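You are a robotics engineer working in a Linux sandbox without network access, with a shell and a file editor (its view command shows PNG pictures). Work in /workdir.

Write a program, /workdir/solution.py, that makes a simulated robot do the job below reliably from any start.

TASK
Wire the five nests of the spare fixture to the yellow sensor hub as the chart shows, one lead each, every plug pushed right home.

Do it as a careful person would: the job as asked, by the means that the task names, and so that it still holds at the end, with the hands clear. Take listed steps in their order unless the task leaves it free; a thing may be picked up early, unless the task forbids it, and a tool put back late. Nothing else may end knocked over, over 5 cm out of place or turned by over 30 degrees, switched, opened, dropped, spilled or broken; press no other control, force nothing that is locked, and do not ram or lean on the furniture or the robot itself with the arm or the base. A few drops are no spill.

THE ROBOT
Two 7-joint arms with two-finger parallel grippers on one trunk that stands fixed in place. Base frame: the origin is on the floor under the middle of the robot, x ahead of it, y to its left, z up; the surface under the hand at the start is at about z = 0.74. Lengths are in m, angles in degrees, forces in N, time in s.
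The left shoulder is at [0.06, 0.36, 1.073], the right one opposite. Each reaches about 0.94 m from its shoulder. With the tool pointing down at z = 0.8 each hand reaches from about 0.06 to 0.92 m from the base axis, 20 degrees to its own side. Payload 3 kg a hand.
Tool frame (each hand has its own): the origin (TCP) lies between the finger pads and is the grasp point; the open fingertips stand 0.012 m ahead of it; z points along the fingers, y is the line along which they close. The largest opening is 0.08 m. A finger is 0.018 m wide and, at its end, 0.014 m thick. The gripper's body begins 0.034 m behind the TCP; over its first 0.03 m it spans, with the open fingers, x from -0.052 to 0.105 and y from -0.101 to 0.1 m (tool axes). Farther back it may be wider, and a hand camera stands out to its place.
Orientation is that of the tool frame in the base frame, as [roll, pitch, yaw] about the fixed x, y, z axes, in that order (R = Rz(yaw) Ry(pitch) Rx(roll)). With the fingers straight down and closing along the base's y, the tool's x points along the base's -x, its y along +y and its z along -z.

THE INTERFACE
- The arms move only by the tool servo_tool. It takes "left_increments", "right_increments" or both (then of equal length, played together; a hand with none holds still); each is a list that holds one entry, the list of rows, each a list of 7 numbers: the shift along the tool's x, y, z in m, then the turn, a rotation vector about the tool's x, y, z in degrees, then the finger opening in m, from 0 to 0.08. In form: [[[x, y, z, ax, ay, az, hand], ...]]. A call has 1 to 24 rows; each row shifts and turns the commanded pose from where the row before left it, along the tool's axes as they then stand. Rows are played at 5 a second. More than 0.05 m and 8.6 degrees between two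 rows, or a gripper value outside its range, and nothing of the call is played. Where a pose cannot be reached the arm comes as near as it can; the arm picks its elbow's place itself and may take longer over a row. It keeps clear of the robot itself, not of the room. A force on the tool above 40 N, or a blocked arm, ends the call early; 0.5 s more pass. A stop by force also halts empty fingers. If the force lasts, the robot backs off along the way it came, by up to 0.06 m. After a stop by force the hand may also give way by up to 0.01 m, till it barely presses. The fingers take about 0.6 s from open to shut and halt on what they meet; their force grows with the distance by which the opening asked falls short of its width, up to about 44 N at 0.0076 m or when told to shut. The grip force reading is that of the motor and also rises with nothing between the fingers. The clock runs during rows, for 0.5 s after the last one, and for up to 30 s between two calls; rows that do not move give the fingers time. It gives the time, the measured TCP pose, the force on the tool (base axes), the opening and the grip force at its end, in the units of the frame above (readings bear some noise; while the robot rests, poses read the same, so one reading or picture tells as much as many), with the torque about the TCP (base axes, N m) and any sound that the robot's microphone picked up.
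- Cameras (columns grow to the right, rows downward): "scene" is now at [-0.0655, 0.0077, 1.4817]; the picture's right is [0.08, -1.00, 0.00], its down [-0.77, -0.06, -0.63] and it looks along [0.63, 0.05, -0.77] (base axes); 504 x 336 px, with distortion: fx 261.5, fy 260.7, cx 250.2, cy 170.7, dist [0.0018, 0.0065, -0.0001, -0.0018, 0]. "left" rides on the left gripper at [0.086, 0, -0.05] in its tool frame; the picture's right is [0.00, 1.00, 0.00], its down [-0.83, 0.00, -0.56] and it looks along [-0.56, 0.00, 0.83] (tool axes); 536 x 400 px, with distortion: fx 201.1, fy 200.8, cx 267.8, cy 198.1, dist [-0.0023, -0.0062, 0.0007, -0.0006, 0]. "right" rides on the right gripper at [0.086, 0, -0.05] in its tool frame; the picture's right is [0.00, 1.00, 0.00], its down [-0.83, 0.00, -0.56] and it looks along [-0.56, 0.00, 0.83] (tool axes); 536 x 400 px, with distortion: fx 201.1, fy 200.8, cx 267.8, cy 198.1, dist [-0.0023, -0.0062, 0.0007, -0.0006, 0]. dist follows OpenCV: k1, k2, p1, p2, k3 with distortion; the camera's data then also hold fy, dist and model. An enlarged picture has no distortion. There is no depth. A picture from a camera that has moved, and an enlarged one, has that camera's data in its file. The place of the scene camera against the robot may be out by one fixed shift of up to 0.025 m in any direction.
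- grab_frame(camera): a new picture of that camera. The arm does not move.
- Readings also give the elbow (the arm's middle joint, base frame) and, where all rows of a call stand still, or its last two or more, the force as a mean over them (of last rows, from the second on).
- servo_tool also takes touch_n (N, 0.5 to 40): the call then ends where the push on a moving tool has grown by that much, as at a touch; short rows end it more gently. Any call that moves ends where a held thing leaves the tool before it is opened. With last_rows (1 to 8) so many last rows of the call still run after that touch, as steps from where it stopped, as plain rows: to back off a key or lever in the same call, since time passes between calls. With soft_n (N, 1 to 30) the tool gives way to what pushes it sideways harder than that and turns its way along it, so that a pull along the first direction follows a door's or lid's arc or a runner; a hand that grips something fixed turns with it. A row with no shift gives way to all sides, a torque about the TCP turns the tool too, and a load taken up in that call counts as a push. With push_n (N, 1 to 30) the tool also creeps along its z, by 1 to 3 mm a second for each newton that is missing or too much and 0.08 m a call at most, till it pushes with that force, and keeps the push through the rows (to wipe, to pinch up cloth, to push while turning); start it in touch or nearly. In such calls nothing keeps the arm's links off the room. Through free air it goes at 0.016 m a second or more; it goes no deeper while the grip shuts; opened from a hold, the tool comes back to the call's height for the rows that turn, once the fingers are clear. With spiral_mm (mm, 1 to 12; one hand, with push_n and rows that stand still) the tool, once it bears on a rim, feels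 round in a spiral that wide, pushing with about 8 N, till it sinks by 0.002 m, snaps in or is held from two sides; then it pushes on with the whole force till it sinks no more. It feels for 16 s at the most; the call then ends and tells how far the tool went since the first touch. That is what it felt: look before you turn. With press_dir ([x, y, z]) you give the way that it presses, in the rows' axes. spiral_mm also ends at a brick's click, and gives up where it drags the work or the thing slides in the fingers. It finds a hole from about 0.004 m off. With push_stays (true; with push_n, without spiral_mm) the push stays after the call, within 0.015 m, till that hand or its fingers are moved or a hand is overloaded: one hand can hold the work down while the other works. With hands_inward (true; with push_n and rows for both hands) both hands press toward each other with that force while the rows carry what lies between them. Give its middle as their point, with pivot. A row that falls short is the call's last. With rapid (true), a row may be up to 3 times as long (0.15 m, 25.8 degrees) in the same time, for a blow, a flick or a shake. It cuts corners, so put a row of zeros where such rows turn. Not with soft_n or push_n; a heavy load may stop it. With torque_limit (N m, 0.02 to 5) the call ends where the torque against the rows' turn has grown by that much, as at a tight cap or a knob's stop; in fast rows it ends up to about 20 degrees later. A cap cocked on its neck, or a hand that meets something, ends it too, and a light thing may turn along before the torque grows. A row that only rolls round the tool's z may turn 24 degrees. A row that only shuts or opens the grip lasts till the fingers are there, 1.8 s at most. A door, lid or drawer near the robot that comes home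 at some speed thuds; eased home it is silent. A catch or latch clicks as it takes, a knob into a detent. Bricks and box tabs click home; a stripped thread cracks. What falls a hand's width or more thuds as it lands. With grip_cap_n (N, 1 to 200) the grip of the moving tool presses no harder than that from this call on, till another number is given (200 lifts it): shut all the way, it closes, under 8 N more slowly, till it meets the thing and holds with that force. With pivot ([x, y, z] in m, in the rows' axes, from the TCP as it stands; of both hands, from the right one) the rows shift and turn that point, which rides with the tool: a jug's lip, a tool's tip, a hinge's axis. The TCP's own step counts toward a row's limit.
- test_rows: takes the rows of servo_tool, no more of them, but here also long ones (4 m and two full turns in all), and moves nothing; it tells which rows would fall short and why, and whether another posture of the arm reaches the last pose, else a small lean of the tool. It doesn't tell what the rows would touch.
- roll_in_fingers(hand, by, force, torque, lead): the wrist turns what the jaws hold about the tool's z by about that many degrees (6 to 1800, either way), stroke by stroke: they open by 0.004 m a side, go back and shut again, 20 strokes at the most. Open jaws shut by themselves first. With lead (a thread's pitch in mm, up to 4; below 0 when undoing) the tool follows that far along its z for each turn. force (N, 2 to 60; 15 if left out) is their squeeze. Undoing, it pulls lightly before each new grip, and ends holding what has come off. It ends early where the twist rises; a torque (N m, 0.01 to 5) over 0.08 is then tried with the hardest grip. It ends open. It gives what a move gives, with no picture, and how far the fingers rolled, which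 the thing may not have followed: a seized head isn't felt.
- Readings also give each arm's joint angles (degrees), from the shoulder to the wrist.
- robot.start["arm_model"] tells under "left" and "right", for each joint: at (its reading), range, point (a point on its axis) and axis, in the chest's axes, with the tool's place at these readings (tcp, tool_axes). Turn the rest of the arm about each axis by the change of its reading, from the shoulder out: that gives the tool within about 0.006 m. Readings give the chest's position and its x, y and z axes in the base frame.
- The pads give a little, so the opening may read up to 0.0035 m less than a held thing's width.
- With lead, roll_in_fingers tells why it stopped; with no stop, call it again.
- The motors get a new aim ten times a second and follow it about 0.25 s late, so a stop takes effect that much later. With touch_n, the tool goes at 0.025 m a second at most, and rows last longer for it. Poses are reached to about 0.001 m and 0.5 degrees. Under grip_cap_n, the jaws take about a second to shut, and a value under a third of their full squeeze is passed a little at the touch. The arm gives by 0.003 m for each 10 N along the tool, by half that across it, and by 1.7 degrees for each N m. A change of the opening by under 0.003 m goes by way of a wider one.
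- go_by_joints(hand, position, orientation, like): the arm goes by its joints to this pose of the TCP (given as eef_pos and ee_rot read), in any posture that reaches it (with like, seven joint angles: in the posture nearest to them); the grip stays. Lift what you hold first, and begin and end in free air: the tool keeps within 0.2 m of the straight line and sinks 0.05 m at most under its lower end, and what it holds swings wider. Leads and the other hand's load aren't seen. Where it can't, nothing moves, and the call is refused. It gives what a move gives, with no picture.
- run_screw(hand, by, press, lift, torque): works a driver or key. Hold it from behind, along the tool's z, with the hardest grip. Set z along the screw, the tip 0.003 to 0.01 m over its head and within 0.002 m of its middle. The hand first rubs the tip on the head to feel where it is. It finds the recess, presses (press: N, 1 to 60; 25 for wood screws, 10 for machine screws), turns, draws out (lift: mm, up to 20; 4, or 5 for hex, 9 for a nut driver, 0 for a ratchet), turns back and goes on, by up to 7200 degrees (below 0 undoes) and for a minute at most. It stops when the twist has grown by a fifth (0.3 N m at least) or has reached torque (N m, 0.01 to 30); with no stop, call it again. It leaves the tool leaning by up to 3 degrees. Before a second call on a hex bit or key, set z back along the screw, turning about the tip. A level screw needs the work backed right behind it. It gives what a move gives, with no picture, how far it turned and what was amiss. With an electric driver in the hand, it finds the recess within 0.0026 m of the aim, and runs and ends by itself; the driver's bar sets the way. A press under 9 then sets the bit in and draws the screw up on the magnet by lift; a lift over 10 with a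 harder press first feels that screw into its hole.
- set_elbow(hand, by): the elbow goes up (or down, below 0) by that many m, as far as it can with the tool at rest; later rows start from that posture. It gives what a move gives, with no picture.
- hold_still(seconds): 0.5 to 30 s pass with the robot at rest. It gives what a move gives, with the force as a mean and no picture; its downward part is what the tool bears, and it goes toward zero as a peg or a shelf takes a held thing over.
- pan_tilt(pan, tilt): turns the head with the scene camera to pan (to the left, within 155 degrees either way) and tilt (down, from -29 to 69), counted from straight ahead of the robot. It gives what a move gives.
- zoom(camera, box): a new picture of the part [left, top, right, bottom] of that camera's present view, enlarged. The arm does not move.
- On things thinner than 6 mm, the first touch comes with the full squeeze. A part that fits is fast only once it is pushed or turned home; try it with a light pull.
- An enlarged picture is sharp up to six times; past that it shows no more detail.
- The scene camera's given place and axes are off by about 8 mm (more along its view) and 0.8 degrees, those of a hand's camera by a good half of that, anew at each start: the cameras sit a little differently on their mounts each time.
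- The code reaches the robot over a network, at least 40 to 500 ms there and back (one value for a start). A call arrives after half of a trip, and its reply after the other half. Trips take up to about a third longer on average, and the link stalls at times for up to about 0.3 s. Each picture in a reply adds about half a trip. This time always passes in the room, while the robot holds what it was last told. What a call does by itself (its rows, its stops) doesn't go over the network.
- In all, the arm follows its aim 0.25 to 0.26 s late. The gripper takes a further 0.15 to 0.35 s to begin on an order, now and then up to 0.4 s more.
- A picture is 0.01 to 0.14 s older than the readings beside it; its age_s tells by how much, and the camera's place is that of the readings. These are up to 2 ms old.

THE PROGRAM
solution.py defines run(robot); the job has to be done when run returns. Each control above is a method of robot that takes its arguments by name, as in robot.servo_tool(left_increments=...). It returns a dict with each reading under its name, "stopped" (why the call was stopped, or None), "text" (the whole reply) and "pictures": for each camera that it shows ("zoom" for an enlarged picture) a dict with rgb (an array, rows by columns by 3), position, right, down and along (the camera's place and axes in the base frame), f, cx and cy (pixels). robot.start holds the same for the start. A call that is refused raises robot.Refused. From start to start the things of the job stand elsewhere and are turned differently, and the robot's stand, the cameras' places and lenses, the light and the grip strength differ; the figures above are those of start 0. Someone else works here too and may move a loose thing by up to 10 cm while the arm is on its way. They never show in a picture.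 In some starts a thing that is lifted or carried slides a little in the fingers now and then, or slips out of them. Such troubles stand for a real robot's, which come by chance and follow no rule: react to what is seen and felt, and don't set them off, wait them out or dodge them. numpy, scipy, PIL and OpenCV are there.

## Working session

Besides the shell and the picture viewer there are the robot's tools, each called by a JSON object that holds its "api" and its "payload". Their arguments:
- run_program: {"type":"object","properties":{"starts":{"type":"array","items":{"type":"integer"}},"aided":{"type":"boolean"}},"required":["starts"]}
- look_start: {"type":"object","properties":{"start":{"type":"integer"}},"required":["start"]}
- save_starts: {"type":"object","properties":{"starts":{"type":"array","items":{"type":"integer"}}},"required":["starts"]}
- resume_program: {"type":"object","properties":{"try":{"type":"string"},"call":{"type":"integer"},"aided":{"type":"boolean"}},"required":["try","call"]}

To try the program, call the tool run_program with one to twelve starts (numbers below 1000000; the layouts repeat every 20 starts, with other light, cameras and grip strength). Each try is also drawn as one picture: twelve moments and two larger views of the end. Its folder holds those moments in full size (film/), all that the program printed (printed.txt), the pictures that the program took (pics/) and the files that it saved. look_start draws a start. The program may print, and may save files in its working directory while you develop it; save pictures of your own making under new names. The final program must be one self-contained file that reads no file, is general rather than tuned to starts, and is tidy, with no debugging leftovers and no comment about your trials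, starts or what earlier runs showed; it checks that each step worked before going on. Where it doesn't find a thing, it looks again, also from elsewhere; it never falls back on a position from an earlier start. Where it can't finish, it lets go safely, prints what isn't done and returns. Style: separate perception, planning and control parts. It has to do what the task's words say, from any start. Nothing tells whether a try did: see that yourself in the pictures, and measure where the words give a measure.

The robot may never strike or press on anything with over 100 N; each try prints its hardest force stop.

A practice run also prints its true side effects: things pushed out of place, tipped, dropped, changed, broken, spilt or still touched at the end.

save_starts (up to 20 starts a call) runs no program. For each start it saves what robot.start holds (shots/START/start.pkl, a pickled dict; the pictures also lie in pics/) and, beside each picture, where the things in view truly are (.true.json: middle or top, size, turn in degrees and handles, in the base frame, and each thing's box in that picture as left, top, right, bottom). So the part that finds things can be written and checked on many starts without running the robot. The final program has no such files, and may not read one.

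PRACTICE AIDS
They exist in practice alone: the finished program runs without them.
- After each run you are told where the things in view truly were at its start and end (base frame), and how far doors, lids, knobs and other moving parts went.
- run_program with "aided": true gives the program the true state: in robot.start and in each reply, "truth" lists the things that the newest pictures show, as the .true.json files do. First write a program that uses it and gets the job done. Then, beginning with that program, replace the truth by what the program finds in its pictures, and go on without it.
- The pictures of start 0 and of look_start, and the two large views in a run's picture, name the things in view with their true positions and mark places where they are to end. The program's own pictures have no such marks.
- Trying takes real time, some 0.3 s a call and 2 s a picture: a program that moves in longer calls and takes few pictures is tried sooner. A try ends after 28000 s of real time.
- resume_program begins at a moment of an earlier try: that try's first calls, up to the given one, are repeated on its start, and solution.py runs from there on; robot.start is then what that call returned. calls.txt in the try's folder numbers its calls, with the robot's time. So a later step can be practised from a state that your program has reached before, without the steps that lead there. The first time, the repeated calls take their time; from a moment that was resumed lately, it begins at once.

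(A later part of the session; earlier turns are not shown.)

```bash
cd /workdir && cat src/2_plan.py src/3_ctl.py
```

```text
# ---------------------------------------------------------------------------------- planning

@dataclass
class Pose:
    """A tool pose: from fingers down it is turned by `yaw`, then the fingers lean along `lean`.

    `lean` is a level vector in degrees. The yaw is not wrapped: it says which way the wrist winds.
    """
    at: np.ndarray
    yaw: float = 0.0
    lean: np.ndarray = (0.0, 0.0, 0.0)

    def __post_init__(self):
        self.at, self.lean = np.array(self.at, float), np.array(self.lean, float)

    @classmethod
    def slanted(cls, at, yaw, slant):
        """Leaning away from the camera, so that a plug gripped at this slant is upright."""
        return cls(at, yaw, slant * level(yaw))

    @classmethod
    def from_axes(cls, at, axes, near_yaw):
        swing = np.cross(-UP, axes[:, 2])
        swing *= np.arctan2(np.linalg.norm(swing), -axes[2, 2]) / max(np.linalg.norm(swing), 1e-9)
        yaw = heading_of(Rotation.from_rotvec(-swing).apply(-axes[:, 0]))
        return cls(at, wrapped(yaw, near_yaw), np.degrees(np.cross(UP, swing)))

    @property
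    def axes(self):
        swing = Rotation.from_rotvec(np.cross(self.lean, UP), degrees=True)
        return (swing * Rotation.from_euler("z", self.yaw, degrees=True)).as_matrix() @ FINGERS_DOWN

    def placed(self, at):
        return Pose(at, self.yaw, self.lean)

    def shifted(self, by):
        return self.placed(self.at + by)

    def turned(self, by):
        return Pose(self.at, self.yaw + by, Rotation.from_euler("z", by, degrees=True).apply(self.lean))

    def towards(self, other, share):
        return Pose(self.at + share * (other.at - self.at), self.yaw + share * (other.yaw - self.yaw),
                    self.lean + share * (other.lean - self.lean))

    def to_base(self, points):
        return self.at + np.asarray(points, float) @ self.axes.T

    def to_tool(self, points):
        return (np.asarray(points, float) - self.at) @ self.axes


@dataclass
class Block:
    """An obstacle that stands on the table: a rectangle in its own level frame, up to `top`."""
    origin: np.ndarray
    forward: np.ndarray
    along: tuple
    across: tuple
    top: float

    def distances(self, points):
        offsets = points - self.origin
        u, v = offsets @ self.forward, offsets @ np.cross(UP, self.forward)
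        return np.max([self.along[0] - u, u - self.along[1], self.across[0] - v, v - self.across[1],
                       points[..., 2] - self.top], axis=0)


@dataclass
class Bench:
    """Where the sockets and the chart are. Sockets 0 to 4 are the nests', 5 to 9 the hub's."""
    sockets: np.ndarray
    chart_foot: np.ndarray

    @property
    def forward(self):
        return unit(np.cross(self.sockets[0] - self.sockets[4], UP))

    @property
    def hub(self):
        return self.sockets[7]

    def fixture(self):
        """Plate, nest bodies, their two walls and the hub, measured from the middle nest's socket."""
        parts = (((-0.024, 0.170), (-0.230, 0.250), 0.011), ((-0.016, 0.166), (-0.204, 0.224), 0.035),
                 ((0.020, 0.064), (-0.204, 0.224), 0.059), ((0.122, 0.168), (-0.204, 0.224), 0.059),
                 ((-0.120, -0.068), (-0.135, 0.155), 0.035), ((-0.110, -0.080), (-0.152, 0.172), 0.008))
        return [Block(self.sockets[2], self.forward, along, across, TABLE_Z + height)
                for along, across, height in parts]

    def obstacles(self, filled=()):
        left, right = self.chart_foot
        half = np.linalg.norm(left - right) / 2 + 0.015
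        chart = Block((left + right) / 2, unit(np.cross(left - right, UP)), (-0.015, 0.18), (-half, half),
                      TABLE_Z + 0.28)
        plugs = [Block(self.sockets[socket], self.forward, (-0.012, 0.012), (-0.012, 0.012), TABLE_Z + 0.12)
                 for socket in filled]
        return self.fixture() + [chart] + plugs


def hand_points(opening):
    """Points on the fingers, the palm and the camera, in the tool's frame."""
    half = 500 * opening
    fingers = [(x, side * (half + y), z) for x in (-9, 0, 9) for side in (-1, 1)
               for y, z in ((0, 12), (7, 12), (14, 12), (15, 0), (20, -12), (27, -24), (34, -34))]
    palm = [(x, y, z) for y in np.linspace(-102, 102, 25) for x, z in ((-26, -50), (-16, -34), (16, -34), (26, -50))]
    camera = [(x, y, z) for y in (-16, 0, 16) for x, z in ((-52, -47), (-30, -47), (74, -61), (93, -47), (112, -72))]
    wrist = [(*(55 * way[:2]), z) for way in level(np.arange(0, 360, 30)) for z in (-110, -200)]
    return np.array(fingers + palm + camera + wrist, float) / 1000


def clearance(points, obstacles):
    return min(block.distances(points).min() for block in obstacles)


@dataclass
class Grasp:
    cost: float
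    hand: str
    pose: Pose
    opening: float


def lying_block(plug):
    return Block(plug.middle, unit(plug.axis * [1, 1, 0]), (-0.02, 0.026), (-0.004, 0.004), TABLE_Z + 0.011)


def grasp_on_table(hand, place, heading, tilt, opening):
    """The pose in which the fingertips rest on the table, on both sides of something at `place`."""
    pose = Pose(place, wrapped(heading, -60 * SIDE[hand]), tilt * level(heading + 90))
    lift = TABLE_Z - pose.to_base(hand_points(opening))[:, 2].min()
    return pose.shifted(lift * pose.axes[:, 2] / pose.axes[2, 2])


def plan_plug_grasp(hand, plug, obstacles, cable_at):
    """The cheapest grasp of a lying plug, with its tip toward the camera, or None."""
    grasps = []
    for behind, askew, tilt in product((0.036, 0.028, 0.020), (0, -12, 12, -24, 24), (0, -8, 8, -14, 14)):
        opening = 0.028 - 0.0005 * abs(tilt) + 0.00025 * abs(askew)
        pose = grasp_on_table(hand, plug.at(behind), heading_of(-plug.axis) + askew, tilt, opening)
        room = clearance(pose.to_base(hand_points(opening)), obstacles)
        if room > 0.0025 and pose.to_base([0, 0, 0.012])[2] < TABLE_Z + 0.0065 and within_reach(hand, pose):
            cost = (askew / 24) ** 2 + (tilt / 11) ** 2 + (0.036 - behind) / 0.04 + max(0.008 - room, 0) / 0.003
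            swept = plane_grid(np.array([0, 0, 0.009]), (0.011, opening / 2 + 0.016), 0.002).reshape(-1, 3)
            cost += min(60 * cable_at(pose.to_base(swept)).mean(), 4)
            grasps.append(Grasp(cost, hand, pose, opening))
    return min(grasps, key=lambda grasp: grasp.cost, default=None)


def plan_cable_grasp(hand, place, direction, obstacles):
    """The cheapest pinch of the cable where it runs through `place`, or None."""
    grasps, opening = [], 0.022
    for askew, raised in product((0, 180, -25, 25, 155, 205), (0, 0.002, 0.004)):
        pose = grasp_on_table(hand, place, heading_of(direction) + askew, 0, opening)
        pose = pose.shifted(max(place[2] - 0.007 + raised - TABLE_Z, 0) * UP)
        room = clearance(pose.shifted(0.003 * UP).to_base(hand_points(opening)), obstacles)
        if room > 0.0025 and within_reach(hand, pose):
            cost = abs(wrapped(2 * askew, 0)) / 50 + raised / 0.004 + max(0.012 - room, 0) / 0.005 \
                + (place[2] - TABLE_Z) / 0.02 + 3 * abs(direction[2]) + abs(pose.yaw + 60 * SIDE[hand]) / 180
            grasps.append(Grasp(cost, hand, pose, opening))
    return min(grasps, key=lambda grasp: grasp.cost, default=None)


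def within_reach(hand, pose):
    """Whether the elbow is still a little bent in this pose."""
    x, y, z = pose.to_tool(SHOULDER[hand])
    return np.hypot(np.hypot(x, y) - WRIST_ASIDE, z + WRIST_BEHIND) < ARM_LENGTH - 0.011


def laying_poses(bench, hand):
    """The way along which a hanging lead is laid out beside the fixture, trailing straight behind the fingers."""
    x, y = max(bench.hub[0] - 0.02, 0.47), np.clip(bench.hub[1] + 0.43 * SIDE[hand], -0.54, 0.54)
    return (Pose([min(x + 0.26, 0.76), y, TABLE_Z + 0.6], 0, 45 * level(0)),
            Pose([x + 0.1, y, TABLE_Z + 0.11]), Pose([x, y, TABLE_Z + 0.11]))


def looking_pose(place, yaw, slant, distance):
    """The pose in which the hand's camera looks at a place from this distance."""
    pose = Pose.slanted(place, yaw, slant)
    return pose.placed(pose.to_base(np.array([0.563, 0, -0.826]) * distance - [0.086, 0, -0.05]))


def park_pose(hand):
    return Pose([0.45, 0.5 * SIDE[hand], 1.1], -90 * SIDE[hand])


def survey_poses(hand, hub, spare):
    """Poses from which a hand's camera sees both rows of sockets; `spare` raises and shifts them."""
    side = SIDE[hand]
    middle = hub + [0.06, 0.04 * spare * side, 0.02 * spare]
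    return [looking_pose(middle + [ahead, aside * side, 0], yaw * side, slant, 0.235) for yaw, slant, ahead, aside
            in ((-60, -15, 0, 0.03), (0, -24, 0, 0), (0, 5, 0.085, 0), (50, -34, 0, 0.03))]


def inspection_poses(bench):
    """Hands and poses from which the seated plugs are seen from the side, over the cables."""
    middle = (bench.hub + bench.sockets[2]) / 2 + 0.02 * UP
    return [(hand, looking_pose(middle + [0, aside * SIDE[hand], 0], yaw * SIDE[hand], 10, 0.32))
            for yaw, aside in ((-20, 0.05), (-55, 0.07)) for hand in HANDS]


def plan_station(bench, hand):
    """Where a lead is handed over: on this hand's side, as far out as the other one reaches."""
    x = min(bench.hub[0] + 0.05, 0.58)
    across = np.sqrt(0.785 ** 2 - (x - SHOULDER[hand][0]) ** 2) - abs(SHOULDER[hand][1])
    return np.array([x, SIDE[hand] * across, 1.01])


def hold_pose(hand, station):
    """The pose, with the camera on top, from which a lead's far plug hangs near the station."""
    ahead = level(-50 * SIDE[hand])
    return Pose(station + 0.04 * ahead + 0.43 * UP, -230 * SIDE[hand], 70 * ahead)


def cable_side(hand, bench, socket):
    """On which side, along the tool's y, the cable is to pass the box that stands out of the palm.

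    It is the side that faces the other hand at the socket; on the far side it would be hooked.
    """
    return SIDE[hand] * (1 if socket_yaw(hand, bench, socket) else -1)


def hanging_plug(hold, side):
    """Where the far plug is expected. `side` is the cable's side, or 0 if picked off the table."""
    if side:
        return Plug(hold.to_base([0, 0.024 * side, -0.095]) - 0.417 * UP, -UP)
    return Plug(hold.to_base([0, 0, -0.013]) - 0.47 * UP, -UP)


@dataclass
class Approach:
    """How a hand comes up to a hanging plug. With no `turn` it comes from its own side, with more from the robot."""
    hand: str
    side: int
    turn: float

    @property
    def yaw(self):
        return (self.turn - 80) * SIDE[self.hand]

    def ways(self):
        """The level directions ahead of the hand, and to the cable's side."""
        return level(self.yaw), self.side * level(self.yaw + 90)

    def ease(self, plug):
        """A crooked plug is taken best where its tip points away from the hand, or to the cable's side."""
        ahead, across = self.ways()
        return plug.axis @ (ahead + 0.6 * across)

    def pose(self, plug, back=0.0, up=0.0, aside=0.0, deeper=0.0):
        """The pose in which the fingers close on the plug at a slant, or one short of it.

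        A crooked plug gives way as the hand comes, so it is taken a little nearer to its tip.
        """
        ahead, across = self.ways()
        slant = np.clip(29 + np.degrees(np.arctan2(plug.axis @ ahead, -plug.axis[2])), 23, 58)
        body = plug.at(0.0405 - 0.008 * np.linalg.norm(plug.axis[:2]) - deeper)
        return Pose(body - (back + 0.001) * ahead + up * UP - aside * across, self.yaw, slant * ahead + 12 * across)

    def close_by(self, place):
        return self.pose(Plug(place, -UP), 0.07, 0.015, 0.022)


def plan_approach(usual, plug, retries):
    """The usual approach if the plug hangs well for it; else, and for each retry, one from another side.

    In all of them the forearm leads away from the cable.
    """
    turned = [replace(usual, turn=turn) for turn in (70, 0, 100)]
    options = [usual] + [way for way in turned if within_reach(way.hand, way.close_by(plug.middle))
                         and within_reach(way.hand, way.pose(plug, aside=0.022))]
    easy = [way for way in options if way.ease(plug) > -0.12] or [max(options, key=lambda way: way.ease(plug))]
    return easy[retries % len(easy)]


def release_pose(hand, plug):
    """The pose in which a plug picked off the table already stands much as it will hang."""
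    return Pose.slanted(plug.middle + 0.022 * UP, -80 * SIDE[hand], 72)


def halfway_pose(hand, station):
    """Between holding and catching, and to the hand's own side, so that the two pass each other."""
    return Pose(station + [0, 0.13 * SIDE[hand], 0.2], -155 * SIDE[hand], 48 * level(-60 * SIDE[hand]))


USUAL_GRIP = Plug(np.array([0.004, 0, 0.011]), unit([0.46, 0, 0.89]))


def slant_of(grip):
    return np.degrees(np.arctan2(grip.axis[0], grip.axis[2]))


def grip_is_good(grip, most_slant=39):
    """Whether a plug that lies like this in the tool's frame can be pushed into a socket."""
    if grip is None:
        return False
    across_pads = grip.middle[0] - (grip.middle[2] - 0.003) * grip.axis[0] / grip.axis[2]
    return 14 < slant_of(grip) < most_slant and 0.003 < grip.middle[2] < 0.018 and abs(across_pads) < 0.008


def socket_yaw(hand, bench, socket):
    """The hand stays outside the two rows, behind a nest or before the hub, if it reaches that far."""
    behind = Pose.slanted(bench.sockets[socket] + 0.18 * UP, -180 * SIDE[hand], 30)
    return behind.yaw if socket < 5 and within_reach(hand, behind) else 0


def plugging_pose(hand, grip, bench, socket):
    """The pose in which the held plug stands upright with its tip in the socket's mouth."""
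    pose = Pose.slanted(bench.sockets[socket], socket_yaw(hand, bench, socket), min(slant_of(grip), 30))
    return pose.placed(pose.to_base(-grip.at(0)))


def waiting_pose(hand, bench, sockets):
    """Where a hand keeps its plug, with the cable slack, while the other one works at its socket."""
    yaw = socket_yaw(hand, bench, sockets[hand])
    place = [bench.sockets[sockets[hand]][0], bench.sockets[sockets[OTHER[hand]]][1] + 0.21 * SIDE[hand], 0.95]
    return Pose.slanted(place - 0.02 * level(yaw), yaw, 12)


def exit_poses(start):
    """Poses from which to rise off a plug: with the palm's box level or lowered, cables slide off it."""
    place = start.at - 0.02 * level(start.yaw) + 0.035 * UP
    return [Pose.slanted(place, start.yaw + turn, slant) for turn, slant in ((0, 0), (40, -20), (-40, -20), (0, 25))]


def share_sockets(bench, ends):
    """Which hand takes which of two sockets, so that the arms do not cross."""
    return dict(zip(HANDS, sorted(ends, key=lambda socket: -bench.sockets[socket][1])))


def wiring_order(bench, pairs):
    """First the nests that must be reached across the hub, then the others from the middle outward."""
    def rank(ends):
        yaws = [socket_yaw(hand, bench, socket) for hand, socket in share_sockets(bench, ends).items()]
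        return any(yaws), abs(ends[0] - 1.9)

    return sorted(pairs, key=rank)


# ----------------------------------------------------------------------------------- control

class Arms:
    """Smooth moves of one or both tools, and their readings."""

    MAX_ROWS, ROW_TIME, ROW_TURN = 24, 0.2, 8.2
    FELL_SHORT = "out of reach"
    PARK_JOINTS = np.array([-6, -25, -11, 139, -5, 65, -105])

    def __init__(self, robot):
        self.robot, self.reading = robot, robot.start
        self.opening = dict.fromkeys(HANDS, 0.08)
        self.pose = {hand: self.measured(hand, 0) for hand in HANDS}
        self.sounds, self.last_stop = [], None

    def measured(self, hand, near_yaw):
        axes = Rotation.from_euler("xyz", self.reading[hand + "_ee_rot"], degrees=True).as_matrix()
        return Pose.from_axes(self.reading[hand + "_eef_pos"], axes, near_yaw)

    def gap(self, hand):
        return self.reading[hand + "_finger_gap"]

    def holds(self, hand):
        return self.opening[hand] == 0 and self.gap(hand) > 0.001

    def holds_plug(self, hand):
        """Whether the fingers are shut on a plug's body, rather than on its tail or the cable."""
        return self.holds(hand) and 0.0115 < self.gap(hand) < 0.0165

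    def note(self, reading):
        """Keep a reply. Gives why its call ended early, or None."""
        self.reading = reading
        self.sounds += [line for line in reading["text"].splitlines() if line.startswith("heard")]
        return reading["stopped"] or (self.FELL_SHORT if self.FELL_SHORT in reading["text"] else None)

    def count(self, sound):
        return sum(line.count(sound) for line in self.sounds)

    def rest(self, seconds=0.5):
        """Wait, then take the measured poses as those that the next rows start from."""
        self.note(self.robot.hold_still(seconds=seconds))
        self.pose = {hand: self.measured(hand, self.pose[hand].yaw) for hand in HANDS}

    def play(self, rows, **options):
        increments = {hand + "_increments": [np.asarray(rows[hand], float).tolist()] for hand in rows}
        return self.note(self.robot.servo_tool(**increments, **options))

    def rows(self, hand, start, goal, shares):
        path = [start.towards(goal, share) for share in shares]
        return np.array([[*a.to_tool(b.at), *Rotation.from_matrix(a.axes.T @ b.axes).as_rotvec(degrees=True),
                          self.opening[hand]] for a, b in zip(path, path[1:])])

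    def glide(self, goals, speed, **options):
        """Move toward the goals, easing in and out. Gives why the move ended early, or None."""
        starts, needed = dict(self.pose), 2
        for hand, goal in goals.items():
            rows = self.rows(hand, starts[hand], goal, np.linspace(0, 1, 13))
            needed = max(needed, 24 * np.linalg.norm(rows[:, :3], axis=1).max() / (speed * self.ROW_TIME),
                         24 * np.linalg.norm(rows[:, 3:6], axis=1).max() / self.ROW_TURN)
        calls = int(np.ceil(needed / self.MAX_ROWS))
        time = np.linspace(0, 1, int(np.ceil(needed / calls)) + 1)
        for call in range(calls):
            shares = (call + time - np.sin(2 * np.pi * time) / (2 * np.pi)) / calls
            stop = self.play({hand: self.rows(hand, starts[hand], goal, shares) for hand, goal in goals.items()},
                             **options)
            for hand, goal in goals.items():
                self.pose[hand] = starts[hand].towards(goal, shares.mean() if stop else shares[-1])
            if stop:
                self.rest()
                return stop
        return None

    def attempt(self, goals, speed=0.24, opening=None, **options):
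        """Take the hands to their goals, in up to three goes if an arm lags. Tells whether they got there."""
        self.opening.update(opening or {})
        for _ in range(3):
            self.last_stop = self.glide(goals, speed, **options)
            if self.last_stop != self.FELL_SHORT:
                break
        return not self.last_stop

    def move(self, goals, *args, **options):
        if not self.attempt(goals, *args, **options):
            raise Trouble(f"a move ended early: {self.last_stop}")

    def grip(self, hand, opening):
        self.opening[hand] = opening
        self.play({hand: [[0, 0, 0, 0, 0, 0, opening]] * 3})

    def press(self, hand, newtons, **options):
        """Push straight down, with the tool otherwise standing still."""
        down = (-UP @ self.pose[hand].axes).tolist()
        self.play({hand: [[0, 0, 0, 0, 0, 0, self.opening[hand]]] * 8}, push_n=newtons, press_dir=down, **options)
        self.rest()

    def meets_pull(self, hand, newtons):
        """Pull upward, first taking off any load. Tells whether what the tool holds stays put."""
        limit = self.pose[hand].at[2] + 0.002
        for _ in range(6):
            if not self.attempt({hand: self.pose[hand].shifted(0.003 * UP)}, 0.003, touch_n=newtons):
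                return True
            self.rest()
            if self.pose[hand].at[2] > limit:
                break
        return False

    def rise(self, hand, height, **options):
        pose = self.pose[hand]
        return pose.at[2] > height - 0.005 or self.attempt({hand: pose.placed([*pose.at[:2], height])}, **options)

    def park(self, *hands):
        """Take empty hands up and out to their own sides, and unwind the arms there."""
        for hand in hands:
            self.rise(hand, 1.03)
        self.attempt({hand: park_pose(hand) for hand in hands}, opening=dict.fromkeys(hands, 0.08))
        for hand in hands:
            if abs(self.reading[hand + "_joint angles"] - self.PARK_JOINTS).max() > 15:
                goal = park_pose(hand)
                turn = Rotation.from_matrix(goal.axes).as_euler("xyz", degrees=True)
                with suppress(self.robot.Refused):
                    self.note(self.robot.go_by_joints(hand=hand, position=goal.at.tolist(), orientation=turn.tolist(),
                                                      like=self.PARK_JOINTS.tolist()))
                    self.pose[hand] = goal
                    self.rest()
```

```bash
cd /workdir && cat src/4_job.py
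```

```text
# ----------------------------------------------------------------------------------- the job

def survey(arms, cameras):
    """Find the sockets and read the chart. Gives the bench and the pairs of sockets to join."""
    arms.park(*HANDS)
    hub = find_hub(cameras.frame("scene"))
    for pan, tilt in ((0, 50), (15, 55), (-15, 45)):
        if hub is None:
            cameras.turn_head(pan, tilt)
            hub = find_hub(cameras.frame("scene"))
    if hub is None:
        raise Trouble("the hub is not to be seen")
    sockets = measure_sockets(arms, cameras, hub)
    forward = unit(np.cross(sockets[0] - sockets[4], UP))
    cameras.errors["scene"][:3] = cameras.whole("scene").axes @ ((sockets[7] - 0.009 * forward - hub) * [1, 1, 0])
    lines, foot = study_chart(arms, cameras, sockets[2])
    return Bench(sockets, foot), [(nest, 5 + socket) for nest, socket in lines]


def measure_sockets(arms, cameras, hub):
    sightings = []
    for spare in (0, 1, 2):
        for hand in HANDS:
            for pose in survey_poses(hand, hub, spare):
                arms.attempt({hand: pose})
                arms.rest(0.7)
                view = cameras.frame(hand)
                sightings.append((hand, view, find_rings(view, hub + [0.06, 0, 0])))
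            arms.park(hand)
        found = locate_sockets(sightings, hub)
        if found:
            cameras.errors.update(found[1])
            return found[0]
    raise Trouble("the sockets are not to be seen")


def study_chart(arms, cameras, middle_nest):
    """The chart's lines, and the two ends of its lower edge."""
    for camera, shift in product(("scene", *HANDS), (0, 0.12, -0.12)):
        middle = middle_nest + [0.27, shift, 0.1]
        if camera in HANDS:
            arms.park(OTHER[camera])
            arms.attempt({camera: looking_pose(middle, 0, 20, 0.45)})
            arms.rest()
        view = cameras.around(camera, middle, (0.05, 0.26, 0.13)).upright()
        flat = chart_homography(view.rgb)
        if flat is None:
            continue
        corners = chart_corners(flat) - [view.picture["cx"], view.picture["cy"]]
        rays = corners / view.picture["f"] @ view.axes[:2] + view.axes[2]
        view = cameras.zoom(camera, view.eye + rays, 1.05).upright()
        flat = chart_homography(view.rgb)
        lines = None if flat is None else read_chart(view.rgb, flat)
        if lines:
            return lines, view.on_table(chart_corners(flat)[:2])
    raise Trouble("the chart cannot be read")


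class Wiring:
    """Wires one pair of sockets after another, choosing each step from what the hands hold."""

    MAX_JOINS, MAX_TROUBLES, MAX_CATCHES = 12, 18, 4

    def __init__(self, arms, cameras, bench, pairs):
        self.arms, self.cameras, self.bench = arms, cameras, bench
        self.pairs = wiring_order(bench, pairs)
        self.filled, self.raised = set(), set()
        self.grips = {}
        self.missed = []
        self.sockets = self.station = None
        self.catches = self.pops = self.shortfall = 0

    def unfinished(self):
        return [ends for ends in self.pairs if not self.filled.issuperset(ends)]

    def holders(self):
        """The hands that hold something. `grips` keeps those whose plug lies fit for a socket."""
        self.arms.rest()
        self.grips = {hand: grip for hand, grip in self.grips.items() if self.arms.holds_plug(hand)}
        return [hand for hand in HANDS if self.arms.holds(hand)]

    def wire_all(self):
        for _ in range(self.MAX_JOINS):
            self.join(max(self.unfinished(), key=lambda ends: len(self.filled.intersection(ends))))
            if self.arms.count("pop") > self.pops or not self.unfinished():
                self.inspect()
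            if not self.unfinished():
                return
        raise Trouble("plugs keep coming out")

    def join(self, ends):
        self.sockets, troubles = share_sockets(self.bench, ends), 0
        while not self.filled.issuperset(ends):
            try:
                self.next_step()
            except (Trouble, self.arms.robot.Refused) as trouble:
                print(f"{names(ends)}: {trouble}")
                troubles += 1
                if troubles >= self.MAX_TROUBLES:
                    raise Trouble("too many steps have failed") from trouble

    def next_step(self):
        holders = self.holders()
        loose = [hand for hand in HANDS if self.sockets[hand] not in self.filled]
        raised = [hand for hand in HANDS if self.sockets[hand] in self.raised]
        if raised:
            self.unplug(raised[0])
        elif len(loose) == 1 and loose[0] in self.grips:
            self.plug_in(loose[0])
        elif len(loose) == 1:
            self.unplug(OTHER[loose[0]])
        elif not holders:
            self.pick()
        elif len(holders) == 1 and (self.catches >= self.MAX_CATCHES or not self.arms.holds_plug(holders[0])):
            self.lay_down(holders[0])
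        elif len(holders) == 1:
            self.hold_up(holders[0])
            self.catch(OTHER[holders[0]])
        elif len(self.grips) < 2:
            self.hand_over(min(HANDS, key=lambda hand: (hand in self.grips, self.arms.gap(hand))))
        else:
            hand = min(HANDS, key=self.sockets.get)
            self.carry(hand)
            self.plug_in(hand)

    def inspect(self):
        """Look at the seated plugs, and strike out those that are no longer right home."""
        doubtful, faults = set(self.filled), {}
        self.pops = self.arms.count("pop")
        for hand, pose in inspection_poses(self.bench):
            if not doubtful:
                break
            self.arms.attempt({hand: pose})
            self.arms.rest()
            for socket in sorted(doubtful):
                mouth = self.bench.sockets[socket]
                state = socket_state(self.cameras.around(hand, mouth + 0.02 * UP, (0.02, 0.02, 0.03)), mouth)
                if state == "home":
                    doubtful.remove(socket)
                elif state:
                    faults[socket] = state
            self.arms.park(hand)
        self.filled -= doubtful.intersection(faults)
        self.raised |= {socket for socket in doubtful if faults.get(socket) == "raised"}

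    def let_go(self):
        """Put down whatever the hands still hold."""
        holders = self.holders()
        if len(holders) == 2:
            self.hand_over(holders.pop())
        for hand in holders:
            if self.filled.isdisjoint(self.sockets.values()):
                self.lay_down(hand)
            else:
                self.put_down(hand, Pose(self.bench.hub + [-0.07, 0, 0.076], self.arms.pose[hand].yaw))

    # Taking a lead from the table

    def table_views(self, by_hand):
        """For each hand, a view of the table on its side and the part of it to search."""
        views = {}
        for hand in HANDS:
            inner = self.bench.hub[1] + 0.12 * SIDE[hand]
            middle = np.array([self.bench.hub[0] + 0.11, (inner + 0.62 * SIDE[hand]) / 2, TABLE_Z])
            reach = (0.24, abs(middle[1] - inner))
            if by_hand:
                self.arms.attempt({hand: looking_pose(middle, -90 * SIDE[hand], -22, 0.45)})
                self.arms.rest()
            view = self.cameras.around(hand if by_hand else "scene", middle, (0.2, reach[1] - 0.03, 0))
            views[hand] = view, middle, reach
            if by_hand:
                self.arms.park(hand)
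        return views

    def misses_at(self, place):
        return sum(np.linalg.norm(place - missed) < 0.03 for missed in self.missed)

    def pick(self):
        """Take a lead by a plug, the one next to the fixture first; else lay one out anew."""
        self.arms.park(*HANDS)
        obstacles, choices = self.bench.obstacles(self.filled), []
        self.catches = self.shortfall = 0
        for by_hand in (False, True):
            views = self.table_views(by_hand)
            for hand, (view, middle, reach) in views.items():
                for plug in find_lying_plugs(view, middle, reach):
                    grasp = plan_plug_grasp(hand, plug, obstacles, view.cable_at)
                    misses, distance = self.misses_at(plug.middle), abs(plug.middle[1] - self.bench.hub[1])
                    if grasp and misses < 2:
                        choices.append((0.3 * grasp.cost + 3 * misses + 4 * distance, plug, grasp))
            if choices:
                break
        else:
            return self.lay_out_anew(views, obstacles)
        _, plug, grasp = min(choices, key=lambda choice: choice[0])
        self.missed.append(plug.middle)
        self.station = plan_station(self.bench, grasp.hand)
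        self.take_plug(plug, grasp, obstacles)
        self.lift(grasp.hand)
        self.missed.pop()

    def take_plug(self, plug, grasp, obstacles):
        arms, hand = self.arms, grasp.hand
        above = Pose(grasp.pose.at, grasp.pose.yaw)
        arms.move({hand: above.shifted(0.27 * UP)}, opening={hand: 0.08})
        arms.move({hand: above.shifted(0.1 * UP)})
        arms.rest()
        view = self.cameras.around(hand, plug.middle, (0.07, 0.07, 0))
        seen = find_lying_plugs(view, plug.middle, (0.06, 0.06))
        grasps = [plan_plug_grasp(hand, near, obstacles + [lying_block(other) for other in seen if other is not near],
                                  view.cable_at) for near in seen]
        grasp = min(filter(None, grasps), key=lambda grasp: grasp.cost, default=None)
        if grasp is None or grasp.cost > 4 * self.misses_at(plug.middle):
            raise Trouble("from close by, the plug is gone or has no room round it")
        self.close_on_table(grasp, 0.001)
        if not arms.holds_plug(hand):
            arms.grip(hand, grasp.opening)
            raise Trouble("the fingers did not close on a lying plug")

    def close_on_table(self, grasp, lowest):
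        """Lower the fingertips to this height over the table, or till they touch it, and shut them."""
        arms, hand, pose = self.arms, grasp.hand, grasp.pose
        arms.move({hand: pose.shifted(0.06 * UP)}, opening={hand: grasp.opening})
        arms.move({hand: pose.shifted(0.022 * UP)}, 0.1)
        for height, speed in ((0.006, 0.015), (lowest, 0.005)):
            arms.rest()
            if not arms.attempt({hand: pose.shifted(height * UP)}, speed, touch_n=3):
                if arms.pose[hand].at[2] > pose.at[2] + 0.0058:
                    raise Trouble("the hand touched something above the table")
                arms.move({hand: arms.pose[hand].shifted(0.0006 * UP)})
                break
        arms.grip(hand, 0)
        arms.rest()

    def lay_out_anew(self, views, obstacles):
        """Pinch a loose cable, lift its lead and lay it down where there is room."""
        arms, places = self.arms, []
        for hand, (view, middle, reach) in views.items():
            grid = plane_grid(middle, reach, 0.004).reshape(-1, 3)
            for place in grid[view.cable_at(grid) & view.shows(grid)]:
                if place[0] < self.bench.hub[0] + 0.25:
                    room = min(clearance(place, obstacles), 0.1) - max(0.46 - place[0], 0)
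                    places.append((self.misses_at(place) * 0.1 - room, hand, place))
        if not places:
            raise Trouble("no loose lead is to be seen")
        _, hand, place = min(places, key=lambda choice: choice[0])
        self.missed.append(place)
        views = []
        for yaw, slant in ((-90, -10), (-30, -10), (-150, -10), (-90, -45)):
            arms.attempt({hand: looking_pose(place, yaw * SIDE[hand], slant, 0.33)})
            arms.rest()
            views.append(self.cameras.around(hand, place + 0.03 * UP, (0.08, 0.08, 0.03)))
        grasps = [plan_cable_grasp(hand, *piece, obstacles) for piece in find_cable(views, place, 0.08)]
        grasp = min(filter(None, grasps), default=None,
                    key=lambda grasp: grasp.cost + 2 * self.misses_at(grasp.pose.at))
        if grasp is None:
            raise Trouble("the cable has no room round it")
        self.missed.append(grasp.pose.at)
        arms.move({hand: grasp.pose.placed([*grasp.pose.at[:2], 1.0])}, opening={hand: grasp.opening})
        self.close_on_table(grasp, -0.004)
        if not arms.holds(hand):
            raise Trouble("the fingers missed the cable")
        self.lift(hand)
        self.lay_down(hand)

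    def lift(self, hand):
        """Raise a lead till it hangs free. One that is caught fast is put back."""
        arms, start = self.arms, self.arms.pose[hand]
        top = Pose([min(start.at[0], 0.6), start.at[1], TABLE_Z + 0.54], start.yaw, 25 * level(0))
        for goal in (start.shifted(0.1 * UP), top):
            if not arms.attempt({hand: goal}, 0.1, touch_n=5):
                if not arms.holds(hand):
                    raise Trouble("the lead has slipped out")
                arms.attempt({hand: start.shifted(0.02 * UP)}, 0.1)
                arms.grip(hand, 0.03)
                raise Trouble("the lead is caught fast")

    def lay_down(self, hand):
        *way, above = laying_poses(self.bench, hand)
        self.arms.park(OTHER[hand])
        for pose in way:
            self.arms.move({hand: pose}, 0.12)
        self.put_down(hand, above)

    def put_down(self, hand, above):
        """Set a plug down on the table. A cable is let go while it hangs, so that no loop gets round a finger."""
        arms = self.arms
        arms.move({hand: above}, 0.12)
        if arms.gap(hand) > 0.008:
            arms.attempt({hand: above.shifted(-0.095 * UP)}, 0.025, touch_n=2.5)
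        arms.grip(hand, 0.03)
        arms.rest(1)
        arms.attempt({hand: arms.pose[hand].shifted(0.015 * UP - 0.05 * level(above.yaw))}, 0.05)
        arms.park(hand)

    # Getting both plugs into the fingers at the right slant

    def expected_plug(self, holder):
        side = cable_side(holder, self.bench, self.sockets[holder]) if holder in self.grips else 0
        return hanging_plug(hold_pose(holder, self.station), side)

    def hold_up(self, hand):
        """Let the lead hang from this hand at the station."""
        arms, goal = self.arms, hold_pose(hand, self.station)
        if np.linalg.norm(arms.pose[hand].at - goal.at) > 0.05:
            arms.park(OTHER[hand])
            if arms.pose[hand].at[2] < TABLE_Z + 0.4:
                self.lift(hand)
            arms.move({hand: goal}, 0.12)

    def sight_plug(self, approach, retries):
        """Roughly where the far plug hangs. A loop in the cable makes it hang higher."""
        hand, usual = approach.hand, self.expected_plug(OTHER[approach.hand]).middle
        looks = [(self.shortfall, 0.12, 0.04, 0.02), (0.09, 0.12, 0.04, 0.02), (0, 0.16, 0.02, -0.04),
                 (0.09, 0.16, 0.02, -0.04), (0, 0.16, 0.1, 0.07), (0.17, 0.14, 0.04, 0.02)]
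        for higher, *offsets in looks[retries:] + looks[:retries]:
            place = usual + higher * UP
            self.arms.move({hand: approach.pose(Plug(place, -UP), *offsets)}, opening={hand: 0.08})
            self.arms.rest(1)
            plug = find_hanging_plug(self.cameras.frame(hand), place, 0.09, 2)
            if plug and not self.cameras.finger_hides(hand, plug.middle):
                return plug.middle
        raise Trouble("no plug hangs at the station")

    def steady_plug(self, approach, place):
        """The hanging plug as seen from close by, once it has stopped swinging."""
        hand, plugs = approach.hand, []
        self.arms.move({hand: approach.close_by(place)}, 0.15)
        for look in range(14):
            self.arms.rest((0.5, 0.85)[look % 2] if look < 6 else 2 + 0.35 * (look % 2))
            reach = 0.03 if plugs else 0.045
            plug = find_hanging_plug(self.cameras.around(hand, place, (0.015, 0.015, reach + 0.025)), place, reach, 12)
            if plug:
                plugs.append(plug)
                place = np.mean([plug.middle for plug in plugs[-4:]], axis=0)
                if len(plugs) > 2 and np.ptp([plug.middle for plug in plugs[-3:]], axis=0).max() < 0.005:
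                    place = np.mean([plug.middle for plug in plugs[-3:]], axis=0)
                    break
            elif look > len(plugs) + 2:
                break
        if len(plugs) < 3 or np.ptp([plug.middle for plug in plugs[-3:]], axis=0).max() > 0.025:
            raise Trouble("from close by, no plug is seen to hang still")
        return Plug(place, unit(np.median([plug.axis for plug in plugs[-5:]], axis=0)))

    def catch(self, hand):
        """Take the hanging plug at a slant, and measure how it lies in the fingers."""
        arms, side = self.arms, cable_side(hand, self.bench, self.sockets[hand])
        sideways, usual = Approach(hand, side, 0), Approach(hand, side, 30)
        retries, self.catches = self.catches, self.catches + 1
        if retries:
            arms.park(hand)
        plug = self.steady_plug(usual, self.sight_plug(sideways, retries))
        approach = plan_approach(usual, plug, retries)
        if approach != usual:
            plug = self.steady_plug(approach, plug.middle)
        arms.move({hand: approach.pose(plug, aside=0.022, deeper=0.001 * retries)}, 0.08)
        arms.move({hand: approach.pose(plug, deeper=0.001 * retries)}, 0.03, opening={hand: 0.032})
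        arms.grip(hand, 0)
        arms.rest()
        grip = find_held_plug([self.cameras.in_fingers(hand)])
        if not (arms.holds_plug(hand) and grip_is_good(grip, 36)):
            arms.grip(hand, 0.08)
            for way in (approach, usual):
                arms.attempt({hand: way.close_by(plug.middle)}, 0.08)
            raise Trouble("the caught plug does not lie well in the fingers")
        self.grips[hand], self.catches = grip, 0
        self.shortfall = max(plug.middle[2] - self.expected_plug(OTHER[hand]).middle[2] - 0.025, 0)
        arms.move({hand: arms.pose[hand].turned(sideways.yaw - approach.yaw).shifted(0.015 * UP)})

    def hand_over(self, hand):
        """Let go of this hand's plug, so that it hangs from the other hand."""
        arms, holder = self.arms, OTHER[hand]
        arms.move({each: halfway_pose(each, self.station) for each in HANDS})
        if holder in self.grips and not arms.holds_plug(holder):
            raise Trouble("the caught plug has slid in the fingers")
        slack = self.shortfall + 0.09 * sum(not arms.holds_plug(each) for each in HANDS)
        release = release_pose(hand, self.expected_plug(holder)).shifted(min(slack, 0.15) * UP)
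        arms.move({holder: hold_pose(holder, self.station), hand: release})
        if not arms.holds(holder):
            raise Trouble("the upper plug has slipped out")
        arms.grip(hand, 0.026)
        arms.rest(1.5)
        arms.grip(hand, 0.08)

    # Plugging

    def carry(self, first):
        """Bring the first plug over its socket, and the second to where it waits."""
        arms, second = self.arms, OTHER[first]
        goals = {first: plugging_pose(first, self.grips[first], self.bench, self.sockets[first]).shifted(0.15 * UP),
                 second: waiting_pose(second, self.bench, self.sockets)}
        arms.move({hand: goals[hand].towards(arms.pose[hand], 0.5).placed(
            self.station + [0, 0.13 * SIDE[hand], 0.17]) for hand in HANDS})
        arms.move({hand: Pose.slanted([*goal.at[:2], 1.07], goal.yaw, 10) for hand, goal in goals.items()})
        arms.move(goals)

    def plug_in(self, hand):
        """Push the held plug home, try it by a light pull and let go of it."""
        arms, socket, grip = self.arms, self.sockets[hand], self.grips[hand]
        for spiral, known in ((4, grip), (6, None), (8, None)):
            views = []
            for height in (0.13, 0.06):
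                arms.move({hand: plugging_pose(hand, grip, self.bench, socket).shifted(height * UP)}, 0.15)
                arms.rest()
                views.append(self.cameras.in_fingers(hand))
            grip = find_held_plug(views, known)
            if not (arms.holds(hand) and grip_is_good(grip)):
                break
            if self.push_home(hand, plugging_pose(hand, grip, self.bench, socket), spiral):
                pops = arms.count("pop")
                self.withdraw(hand)
                if arms.count("pop") > pops and arms.holds(OTHER[hand]):
                    raise Trouble("the plug was pulled out again")
                return self.filled.add(socket)
        del self.grips[hand]
        arms.rise(hand, 0.96)
        raise Trouble("the plug does not go home" if grip_is_good(grip) else "the plug has shifted in the fingers")

    def push_home(self, hand, mouth, spiral):
        """Press till the latch snaps. Tells whether the plug is in and withstands a light pull."""
        arms, snaps = self.arms, self.arms.count("snap")

        def depth():
            return mouth.at[2] - arms.pose[hand].at[2]

        arms.move({hand: mouth.shifted(0.015 * UP)}, 0.06)
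        for height in (0.005, 0.003):
            arms.rest()
            arms.attempt({hand: mouth.shifted(height * UP)}, 0.025, touch_n=4)
        arms.press(hand, 22, spiral_mm=spiral)
        if arms.count("snap") == snaps and depth() > 0.003:
            arms.attempt({hand: mouth.shifted(-depth() * UP)}, 0.01, touch_n=8)
            arms.press(hand, 30)
        if depth() < (0.007 if arms.count("snap") > snaps else PIN_LENGTH - 0.0005):
            return False
        if not arms.meets_pull(hand, 3.5):
            return False
        arms.press(hand, 18)
        return True

    def withdraw(self, hand):
        """Let go of a seated plug and rise. If a cable holds the hand back, try another way out."""
        arms = self.arms
        arms.grip(hand, 0.028)
        seat = arms.pose[hand]
        clear = seat.shifted(-0.03 * seat.axes[:, 2] - 0.015 * level(seat.yaw))
        if not arms.attempt({hand: clear}, 0.05, touch_n=6):
            arms.rise(hand, seat.at[2] + 0.06, speed=0.05, touch_n=6)
        for low in exit_poses(clear):
            arms.attempt({hand: low}, 0.05, touch_n=4)
            if arms.rise(hand, 1.05, speed=0.05, touch_n=4):
                break
            arms.attempt({hand: arms.pose[hand].placed(low.at)}, 0.05)
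        arms.park(hand)

    def unplug(self, hand):
        """Take a plug out of its socket again, to start afresh with it."""
        arms, other, socket = self.arms, OTHER[hand], self.sockets[hand]
        if arms.holds(other):
            arms.move({other: waiting_pose(other, self.bench, self.sockets)})
        else:
            arms.park(other)
        seat = plugging_pose(hand, USUAL_GRIP, self.bench, socket).shifted(-PIN_LENGTH * UP)
        side = cable_side(hand, self.bench, socket) * seat.axes[:, 1]
        outside = seat.shifted(0.035 * (UP - level(seat.yaw)))
        arms.rise(hand, 1.0)
        arms.move({hand: outside.shifted(0.2 * UP)}, opening={hand: 0.036})
        arms.move({hand: outside.shifted(0.06 * UP)}, 0.15)
        arms.rest()
        for goal in (outside, seat.shifted(0.01 * UP - 0.008 * side), seat):
            arms.move({hand: goal}, 0.05, touch_n=8)
        arms.grip(hand, 0)
        self.raised.discard(socket)
        if not arms.holds_plug(hand):
            if not arms.holds(hand):
                self.filled.discard(socket)
            self.withdraw(hand)
            raise Trouble("the fingers did not close on a seated plug")
        self.filled.discard(socket)
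        arms.move({hand: seat.shifted(0.03 * UP)}, 0.03)
        arms.rise(hand, 0.96, speed=0.1, touch_n=5)
        grip = find_held_plug([self.cameras.in_fingers(hand)])
        if grip_is_good(grip):
            self.grips[hand] = grip


def names(ends):
    return f"nest {ends[0] + 1} to hub {'ABCDE'[ends[1] - 5]}"


def run(robot):
    arms, wiring = Arms(robot), None
    cameras = Cameras(robot, arms)
    try:
        wiring = Wiring(arms, cameras, *survey(arms, cameras))
        wiring.wire_all()
        print("All five leads are wired.")
    except (Trouble, robot.Refused) as trouble:
        left = ", ".join(map(names, wiring.unfinished())) if wiring else "all five leads"
        print(f"Giving up, as {trouble}. Not done: {left}.")
        with suppress(Trouble, robot.Refused):
            if wiring:
                wiring.let_go()
    arms.park(*HANDS)
```

```bash
cd /workdir && cat src/dev.py src/x4.py src/x3.py show.sh lib.py t23.py t24.py mont.py; ls runs | tail -40
```

```text
# ---- development wrapper (not part of the solution)
import sys as _sys, pickle as _pickle, traceback as _tb, os as _os, builtins as _bi
def log(*a):
    with open('log.txt','a') as f: _bi.print(*a,file=f)
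def print(*a): log('PRINT',*a); _bi.print(*a)
def mm(x): return np.round(np.array(x,float)*1000,1).tolist()
_SPY=None
class Spy:
    def __init__(s,r): s._r=r; s.start=r.start; s.Refused=r.Refused; s.n=0; s.truth=None; s.state=None; s.last=''; _os.makedirs('p',exist_ok=True)
    def __getattr__(s,name):
        def call(**kw):
            f=_sys._getframe(1); tags=[]
            while f and f.f_code.co_name not in('run',): 
                if f.f_code.co_name[0]!='<': tags.append(f.f_code.co_name)
                f=f.f_back
            tag='/'.join(t for t in tags[::-1] if t not in('play','move','attempt','join','next_step','frame','zoom','around','wire_all','main'))
            try: r=getattr(s._r,name)(**kw)
            except Exception as e: log('REFUSED',name,tag,e); raise
            s.n+=1
            if name in('zoom','grab_frame'):
                p=list(r['pictures'].values())[0]; s.truth=r.get('truth')
                fn=f"p/{s.n:04d}_{tag.replace('/','-')[-40:]}_{kw.get('camera')}"; s.last=fn[2:6]
                cv2.imwrite(fn+'.png',p['rgb'][:,:,::-1])
                _pickle.dump(dict(cam={k:v for k,v in p.items() if k!='rgb'},truth=s.truth,state=s.state),open(fn+'.pkl','wb'))
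                return r
            s.state={k:v for k,v in r.items() if k not in('pictures','text','truth')}
            hs=[h for h in HANDS if h+'_increments' in kw or kw.get('hand')==h]
            opt={k:v for k,v in kw.items() if 'increments' not in k and k not in('press_dir','position','orientation','like')}
            if 'time_s' in r and name!='hold_still':
                log(f"#{s.n} t{r['time_s']} {tag} {name if name!='servo_tool' else ''}{opt or ''}",*[f"{h[0].upper()}{len(kw.get(h+'_increments',[[]])[0])} {[int(round(v*1000)) for v in r[h+'_eef_pos']]} F{[round(v) for v in r[h+'_wrist_force']]} g{r[h+'_finger_gap']*1000:.1f} J{[int(v) for v in r[h+'_joint angles']]}".replace(', ',',') for h in hs])
            for l in r['text'].split('\n'):
                if not l.startswith(('stops so far','time_s','left_','right_','chest','head pan','left joints','right joints')): log('   TEXT',l.replace('the force on the tool changed by as much as was asked; the commanded pose now lies on the row\'s line, as far along as the tool got','touch'))
            return r
        return call
def true_plugs(): return [t for t in _SPY.truth or [] if t['name']=='sensor plug']
def _err(q):
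    T=true_plugs()
    if not T: return ''
    t=min(T,key=lambda t:np.linalg.norm(t['centre']-q.at(.028))); return f"err{mm(q.at(.028)-t['centre'])}"
def _hook(name,after):
    f=globals()[name]
    def g(*a,**k):
        r=f(*a,**k); after(r,*a); return r
    globals()[name]=g
_hook('find_lying_plugs',lambda r,v,around,reach:log(' LYING',_SPY.last,len(r),'of',len([t for t in true_plugs() if (abs(np.array(t['centre'])-around)[:2]<reach).all() and t['centre'][2]<.76]),[f"{[int(x) for x in mm(q.middle[:2])]} h{heading_of(q.axis):.0f} {_err(q)}" for q in r]))
_hook('find_hanging_plug',lambda r,v,around,reach,slack:log(' HANG',_SPY.last,r and f"{mm(r.middle)} {_err(r)} ax{np.round(r.axis[:2],2).tolist()}"+(f" exp{mm(around)}" if slack<5 else ''),'' if r else [(t['centre'],t['tilt']) for t in true_plugs() if np.linalg.norm(t['centre']-around)<.15]))
def _held(r,views,*a):
    st=_SPY.state; out=''
    h=min(HANDS,key=lambda h:np.linalg.norm(np.array(st[h+'_eef_pos'])-_SPY.eye))
    R=Rotation.from_euler('xyz',st[h+'_ee_rot'],degrees=True).as_matrix(); o=np.array(st[h+'_eef_pos'])
    if true_plugs():
        t=min(true_plugs(),key=lambda t:np.linalg.norm(t['centre']-o)); out=f"true {mm((t['centre']-o)@R)} tilt {t['tilt']}"
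    log(' HELD',_SPY.last,h,r and f"{mm(r.at(.028))} slant {slant_of(r):.1f} tilt {np.degrees(np.arccos(-(R@r.axis)[2])):.0f}",out)
_hook('find_held_plug',_held)
def _cal(r,*a):
    log(' CAL',r and (mm(r[0][[2,7]]),{h:(mm(e[:3]),np.degrees(e[3:]).round(2).tolist()) for h,e in r[1].items()}),[len(s[2]) for s in a[0]])
    if r: _pickle.dump(r,open('cal.pkl','wb'))
_hook('locate_sockets',_cal)
_hook('read_chart',lambda r,*a:log(' CHART',_SPY.last,r))
_hook('survey',lambda r,*a:(log(' BENCH',mm(r[0].chart_foot),mm(a[1].errors['scene'][:3])),_pickle.dump((r[0].sockets,r[0].chart_foot,a[1].errors),open('bench.pkl','wb'))))
_zoom=Cameras.zoom
def zoom(self,*a):
    v=_zoom(self,*a); _SPY.eye=v.eye; return v
Cameras.zoom=zoom
main=run
def run(robot):
    global _SPY
    _SPY=Spy(robot)
    try: main(_SPY)
    except Exception: log(_tb.format_exc()); _bi.print(_tb.format_exc()[-300:])
    log('END',_SPY.state and _SPY.state['time_s'])
_hook('find_cable',lambda r,*a:log(' CABLE',_SPY.last,len(r),mm(a[1]),r and (mm(np.min([x[0] for x in r],0)),mm(np.max([x[0] for x in r],0)))))
_hook('socket_state',lambda r,v,m:log(' HOME',_SPY.last,r,[int(x) for x in mm(m[:2])],[t['centre'][2] for t in true_plugs() if np.linalg.norm((t['centre']-m)[:2])<.01]))

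_plan_approach=plan_approach; _k=[0]
def plan_approach(usual,plug,retries):
    _k[0]+=1
    a=_plan_approach(usual,plug,retries+(3 if _k[0] in(2,5) and not retries else 0))
    log(' TURN',usual.hand,'near' if plug.middle[1]*SIDE[usual.hand]>0 else 'far','side',usual.side*SIDE[usual.hand],a.turn,round(usual.ease(plug),2),round(a.ease(plug),2))
    return a

def run(robot):
    robot.start=robot.hold_still(seconds=.5)
    A=Arms(robot); A.opening={'left':0,'right':.028}; A.pose['right']=A.measured('right',180)
    W=Wiring(A,None,None,[]); W.withdraw('right')
#!/bin/bash
# show.sh RUN FROM TO : compact log between two call numbers
awk -v a=$2 -v b=$3 '/^#/{n=substr($1,2)+0} n>=a&&n<=b' runs/$1/log.txt | grep -v "stops so far" | sed -e 's/; the commanded pose is now the measured one//' -e "s/'//g" | cut -c1-${4:-190}
import pickle,glob,time,sys
exec(''.join(open(f'/workdir/src/{n}.py').read() for n in('0_head','1_perc','2_plan')))
def old(f):
    d=pickle.load(open(f,'rb')); return list(d['pictures'].values())[0],d
def new(f):
    f=f[:-4]; d=pickle.load(open(f+'.pkl','rb')); p=dict(d['cam'],rgb=cv2.imread(f+'.png')[:,:,::-1].copy()); return p,d
def mm(x): return np.round(np.array(x,float)*1000,1).tolist()
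np.set_printoptions(suppress=True,linewidth=170,precision=4)
def T(d): return [t for t in d['truth'] if t['name']=='sensor plug']
def tc(q): return q.at(.028)
def in_tool(p,st,h):
    R=Rotation.from_euler('xyz',st[h+'_ee_rot'],degrees=True).as_matrix(); o=np.array(st[h+'_eef_pos'])
    return dict(p,position=(p['position']-o)@R,**{k:p[k]@R for k in('right','down','along')}),R,o
def draw(v,plugs,cols=((0,0,255),(0,255,0),(255,0,0)),im=None):
    im=v.rgb[:,:,::-1].copy() if im is None else im
    for q,c in zip(plugs,cols):
        for u in v.project(plug_outline(q,v.eye)[0]): cv2.circle(im,tuple(np.round(u*16).astype(int).tolist()),20,c,-1,cv2.LINE_AA,4)
    return im
from mont import mont
from lib import *
run=sys.argv[1]; a,b=int(sys.argv[2]),int(sys.argv[3]); last=None
for f in sorted(glob.glob(f'runs/{run}/p/*pkl')):
    n=int(f.split('/')[-1][:4])
    if a<=n<=b:
        d=pickle.load(open(f,'rb'))
        s=[[int(x) for x in mm(t['centre'])] for t in T(d) if abs(t['centre'][2]-.79)>.002 and t['centre'][1]*float(sys.argv[4])>-.1]
        if s!=last: print(f.split('/')[-1][:22],s)
        last=s
from lib import *
import re
for run in sorted(glob.glob('runs/0[12][0-9]_*')):
    hits=[]
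    for f in sorted(glob.glob(run+'/p/*sight_plug*pkl')):
        d=pickle.load(open(f,'rb'))
        if not d.get('truth'): continue
        air=[t for t in T(d) if t['centre'][2]>.8]
        if len(air)>2: hits.append(f.split('/')[-1][:4])
    if hits or int(run.split('start')[1])%20==18: print(run,hits)
import sys,cv2,numpy as np
def mont(files,out,cols=3,scale=1.0):
    ims=[cv2.imread(f) if isinstance(f,str) else f for f in files]
    ims=[cv2.resize(i,None,fx=scale,fy=scale,interpolation=cv2.INTER_CUBIC if scale>1 else cv2.INTER_AREA) for i in ims]
    H=max(i.shape[0] for i in ims);W=max(i.shape[1] for i in ims)
    R=(len(ims)+cols-1)//cols
    c=np.zeros((R*H,min(cols,len(ims))*W,3),np.uint8)
    for k,i in enumerate(ims):
        y,x=(k//cols)*H,(k%cols)*W
        c[y:y+i.shape[0],x:x+i.shape[1]]=i
        if isinstance(files[k],str): cv2.putText(c,files[k].split('/')[-1][:-4],(x+3,y+14),0,.45,(0,0,255),1)
    cv2.imwrite(out,c)
if __name__=='__main__':
    mont(sys.argv[3:],'/workdir/tmp/m.png',int(sys.argv[1]),float(sys.argv[2]))
024_start83
024_start84
024_start88
024_start90
024_start91
024_start93
024_start95
024_start97
024_start98
024_start99
025_start102
025_start109
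025_start111
025_start113
025_start80
025_start85
025_start86
025_start87
025_start89
025_start92
025_start94
025_start96
026_start114
026_start115
026_start116
026_start117
026_start118
026_start119
027_start120
027_start121
027_start122
027_start128
027_start129
027_start131
027_start133
027_start134
027_start135
027_start136
027_start137
027_start138
```

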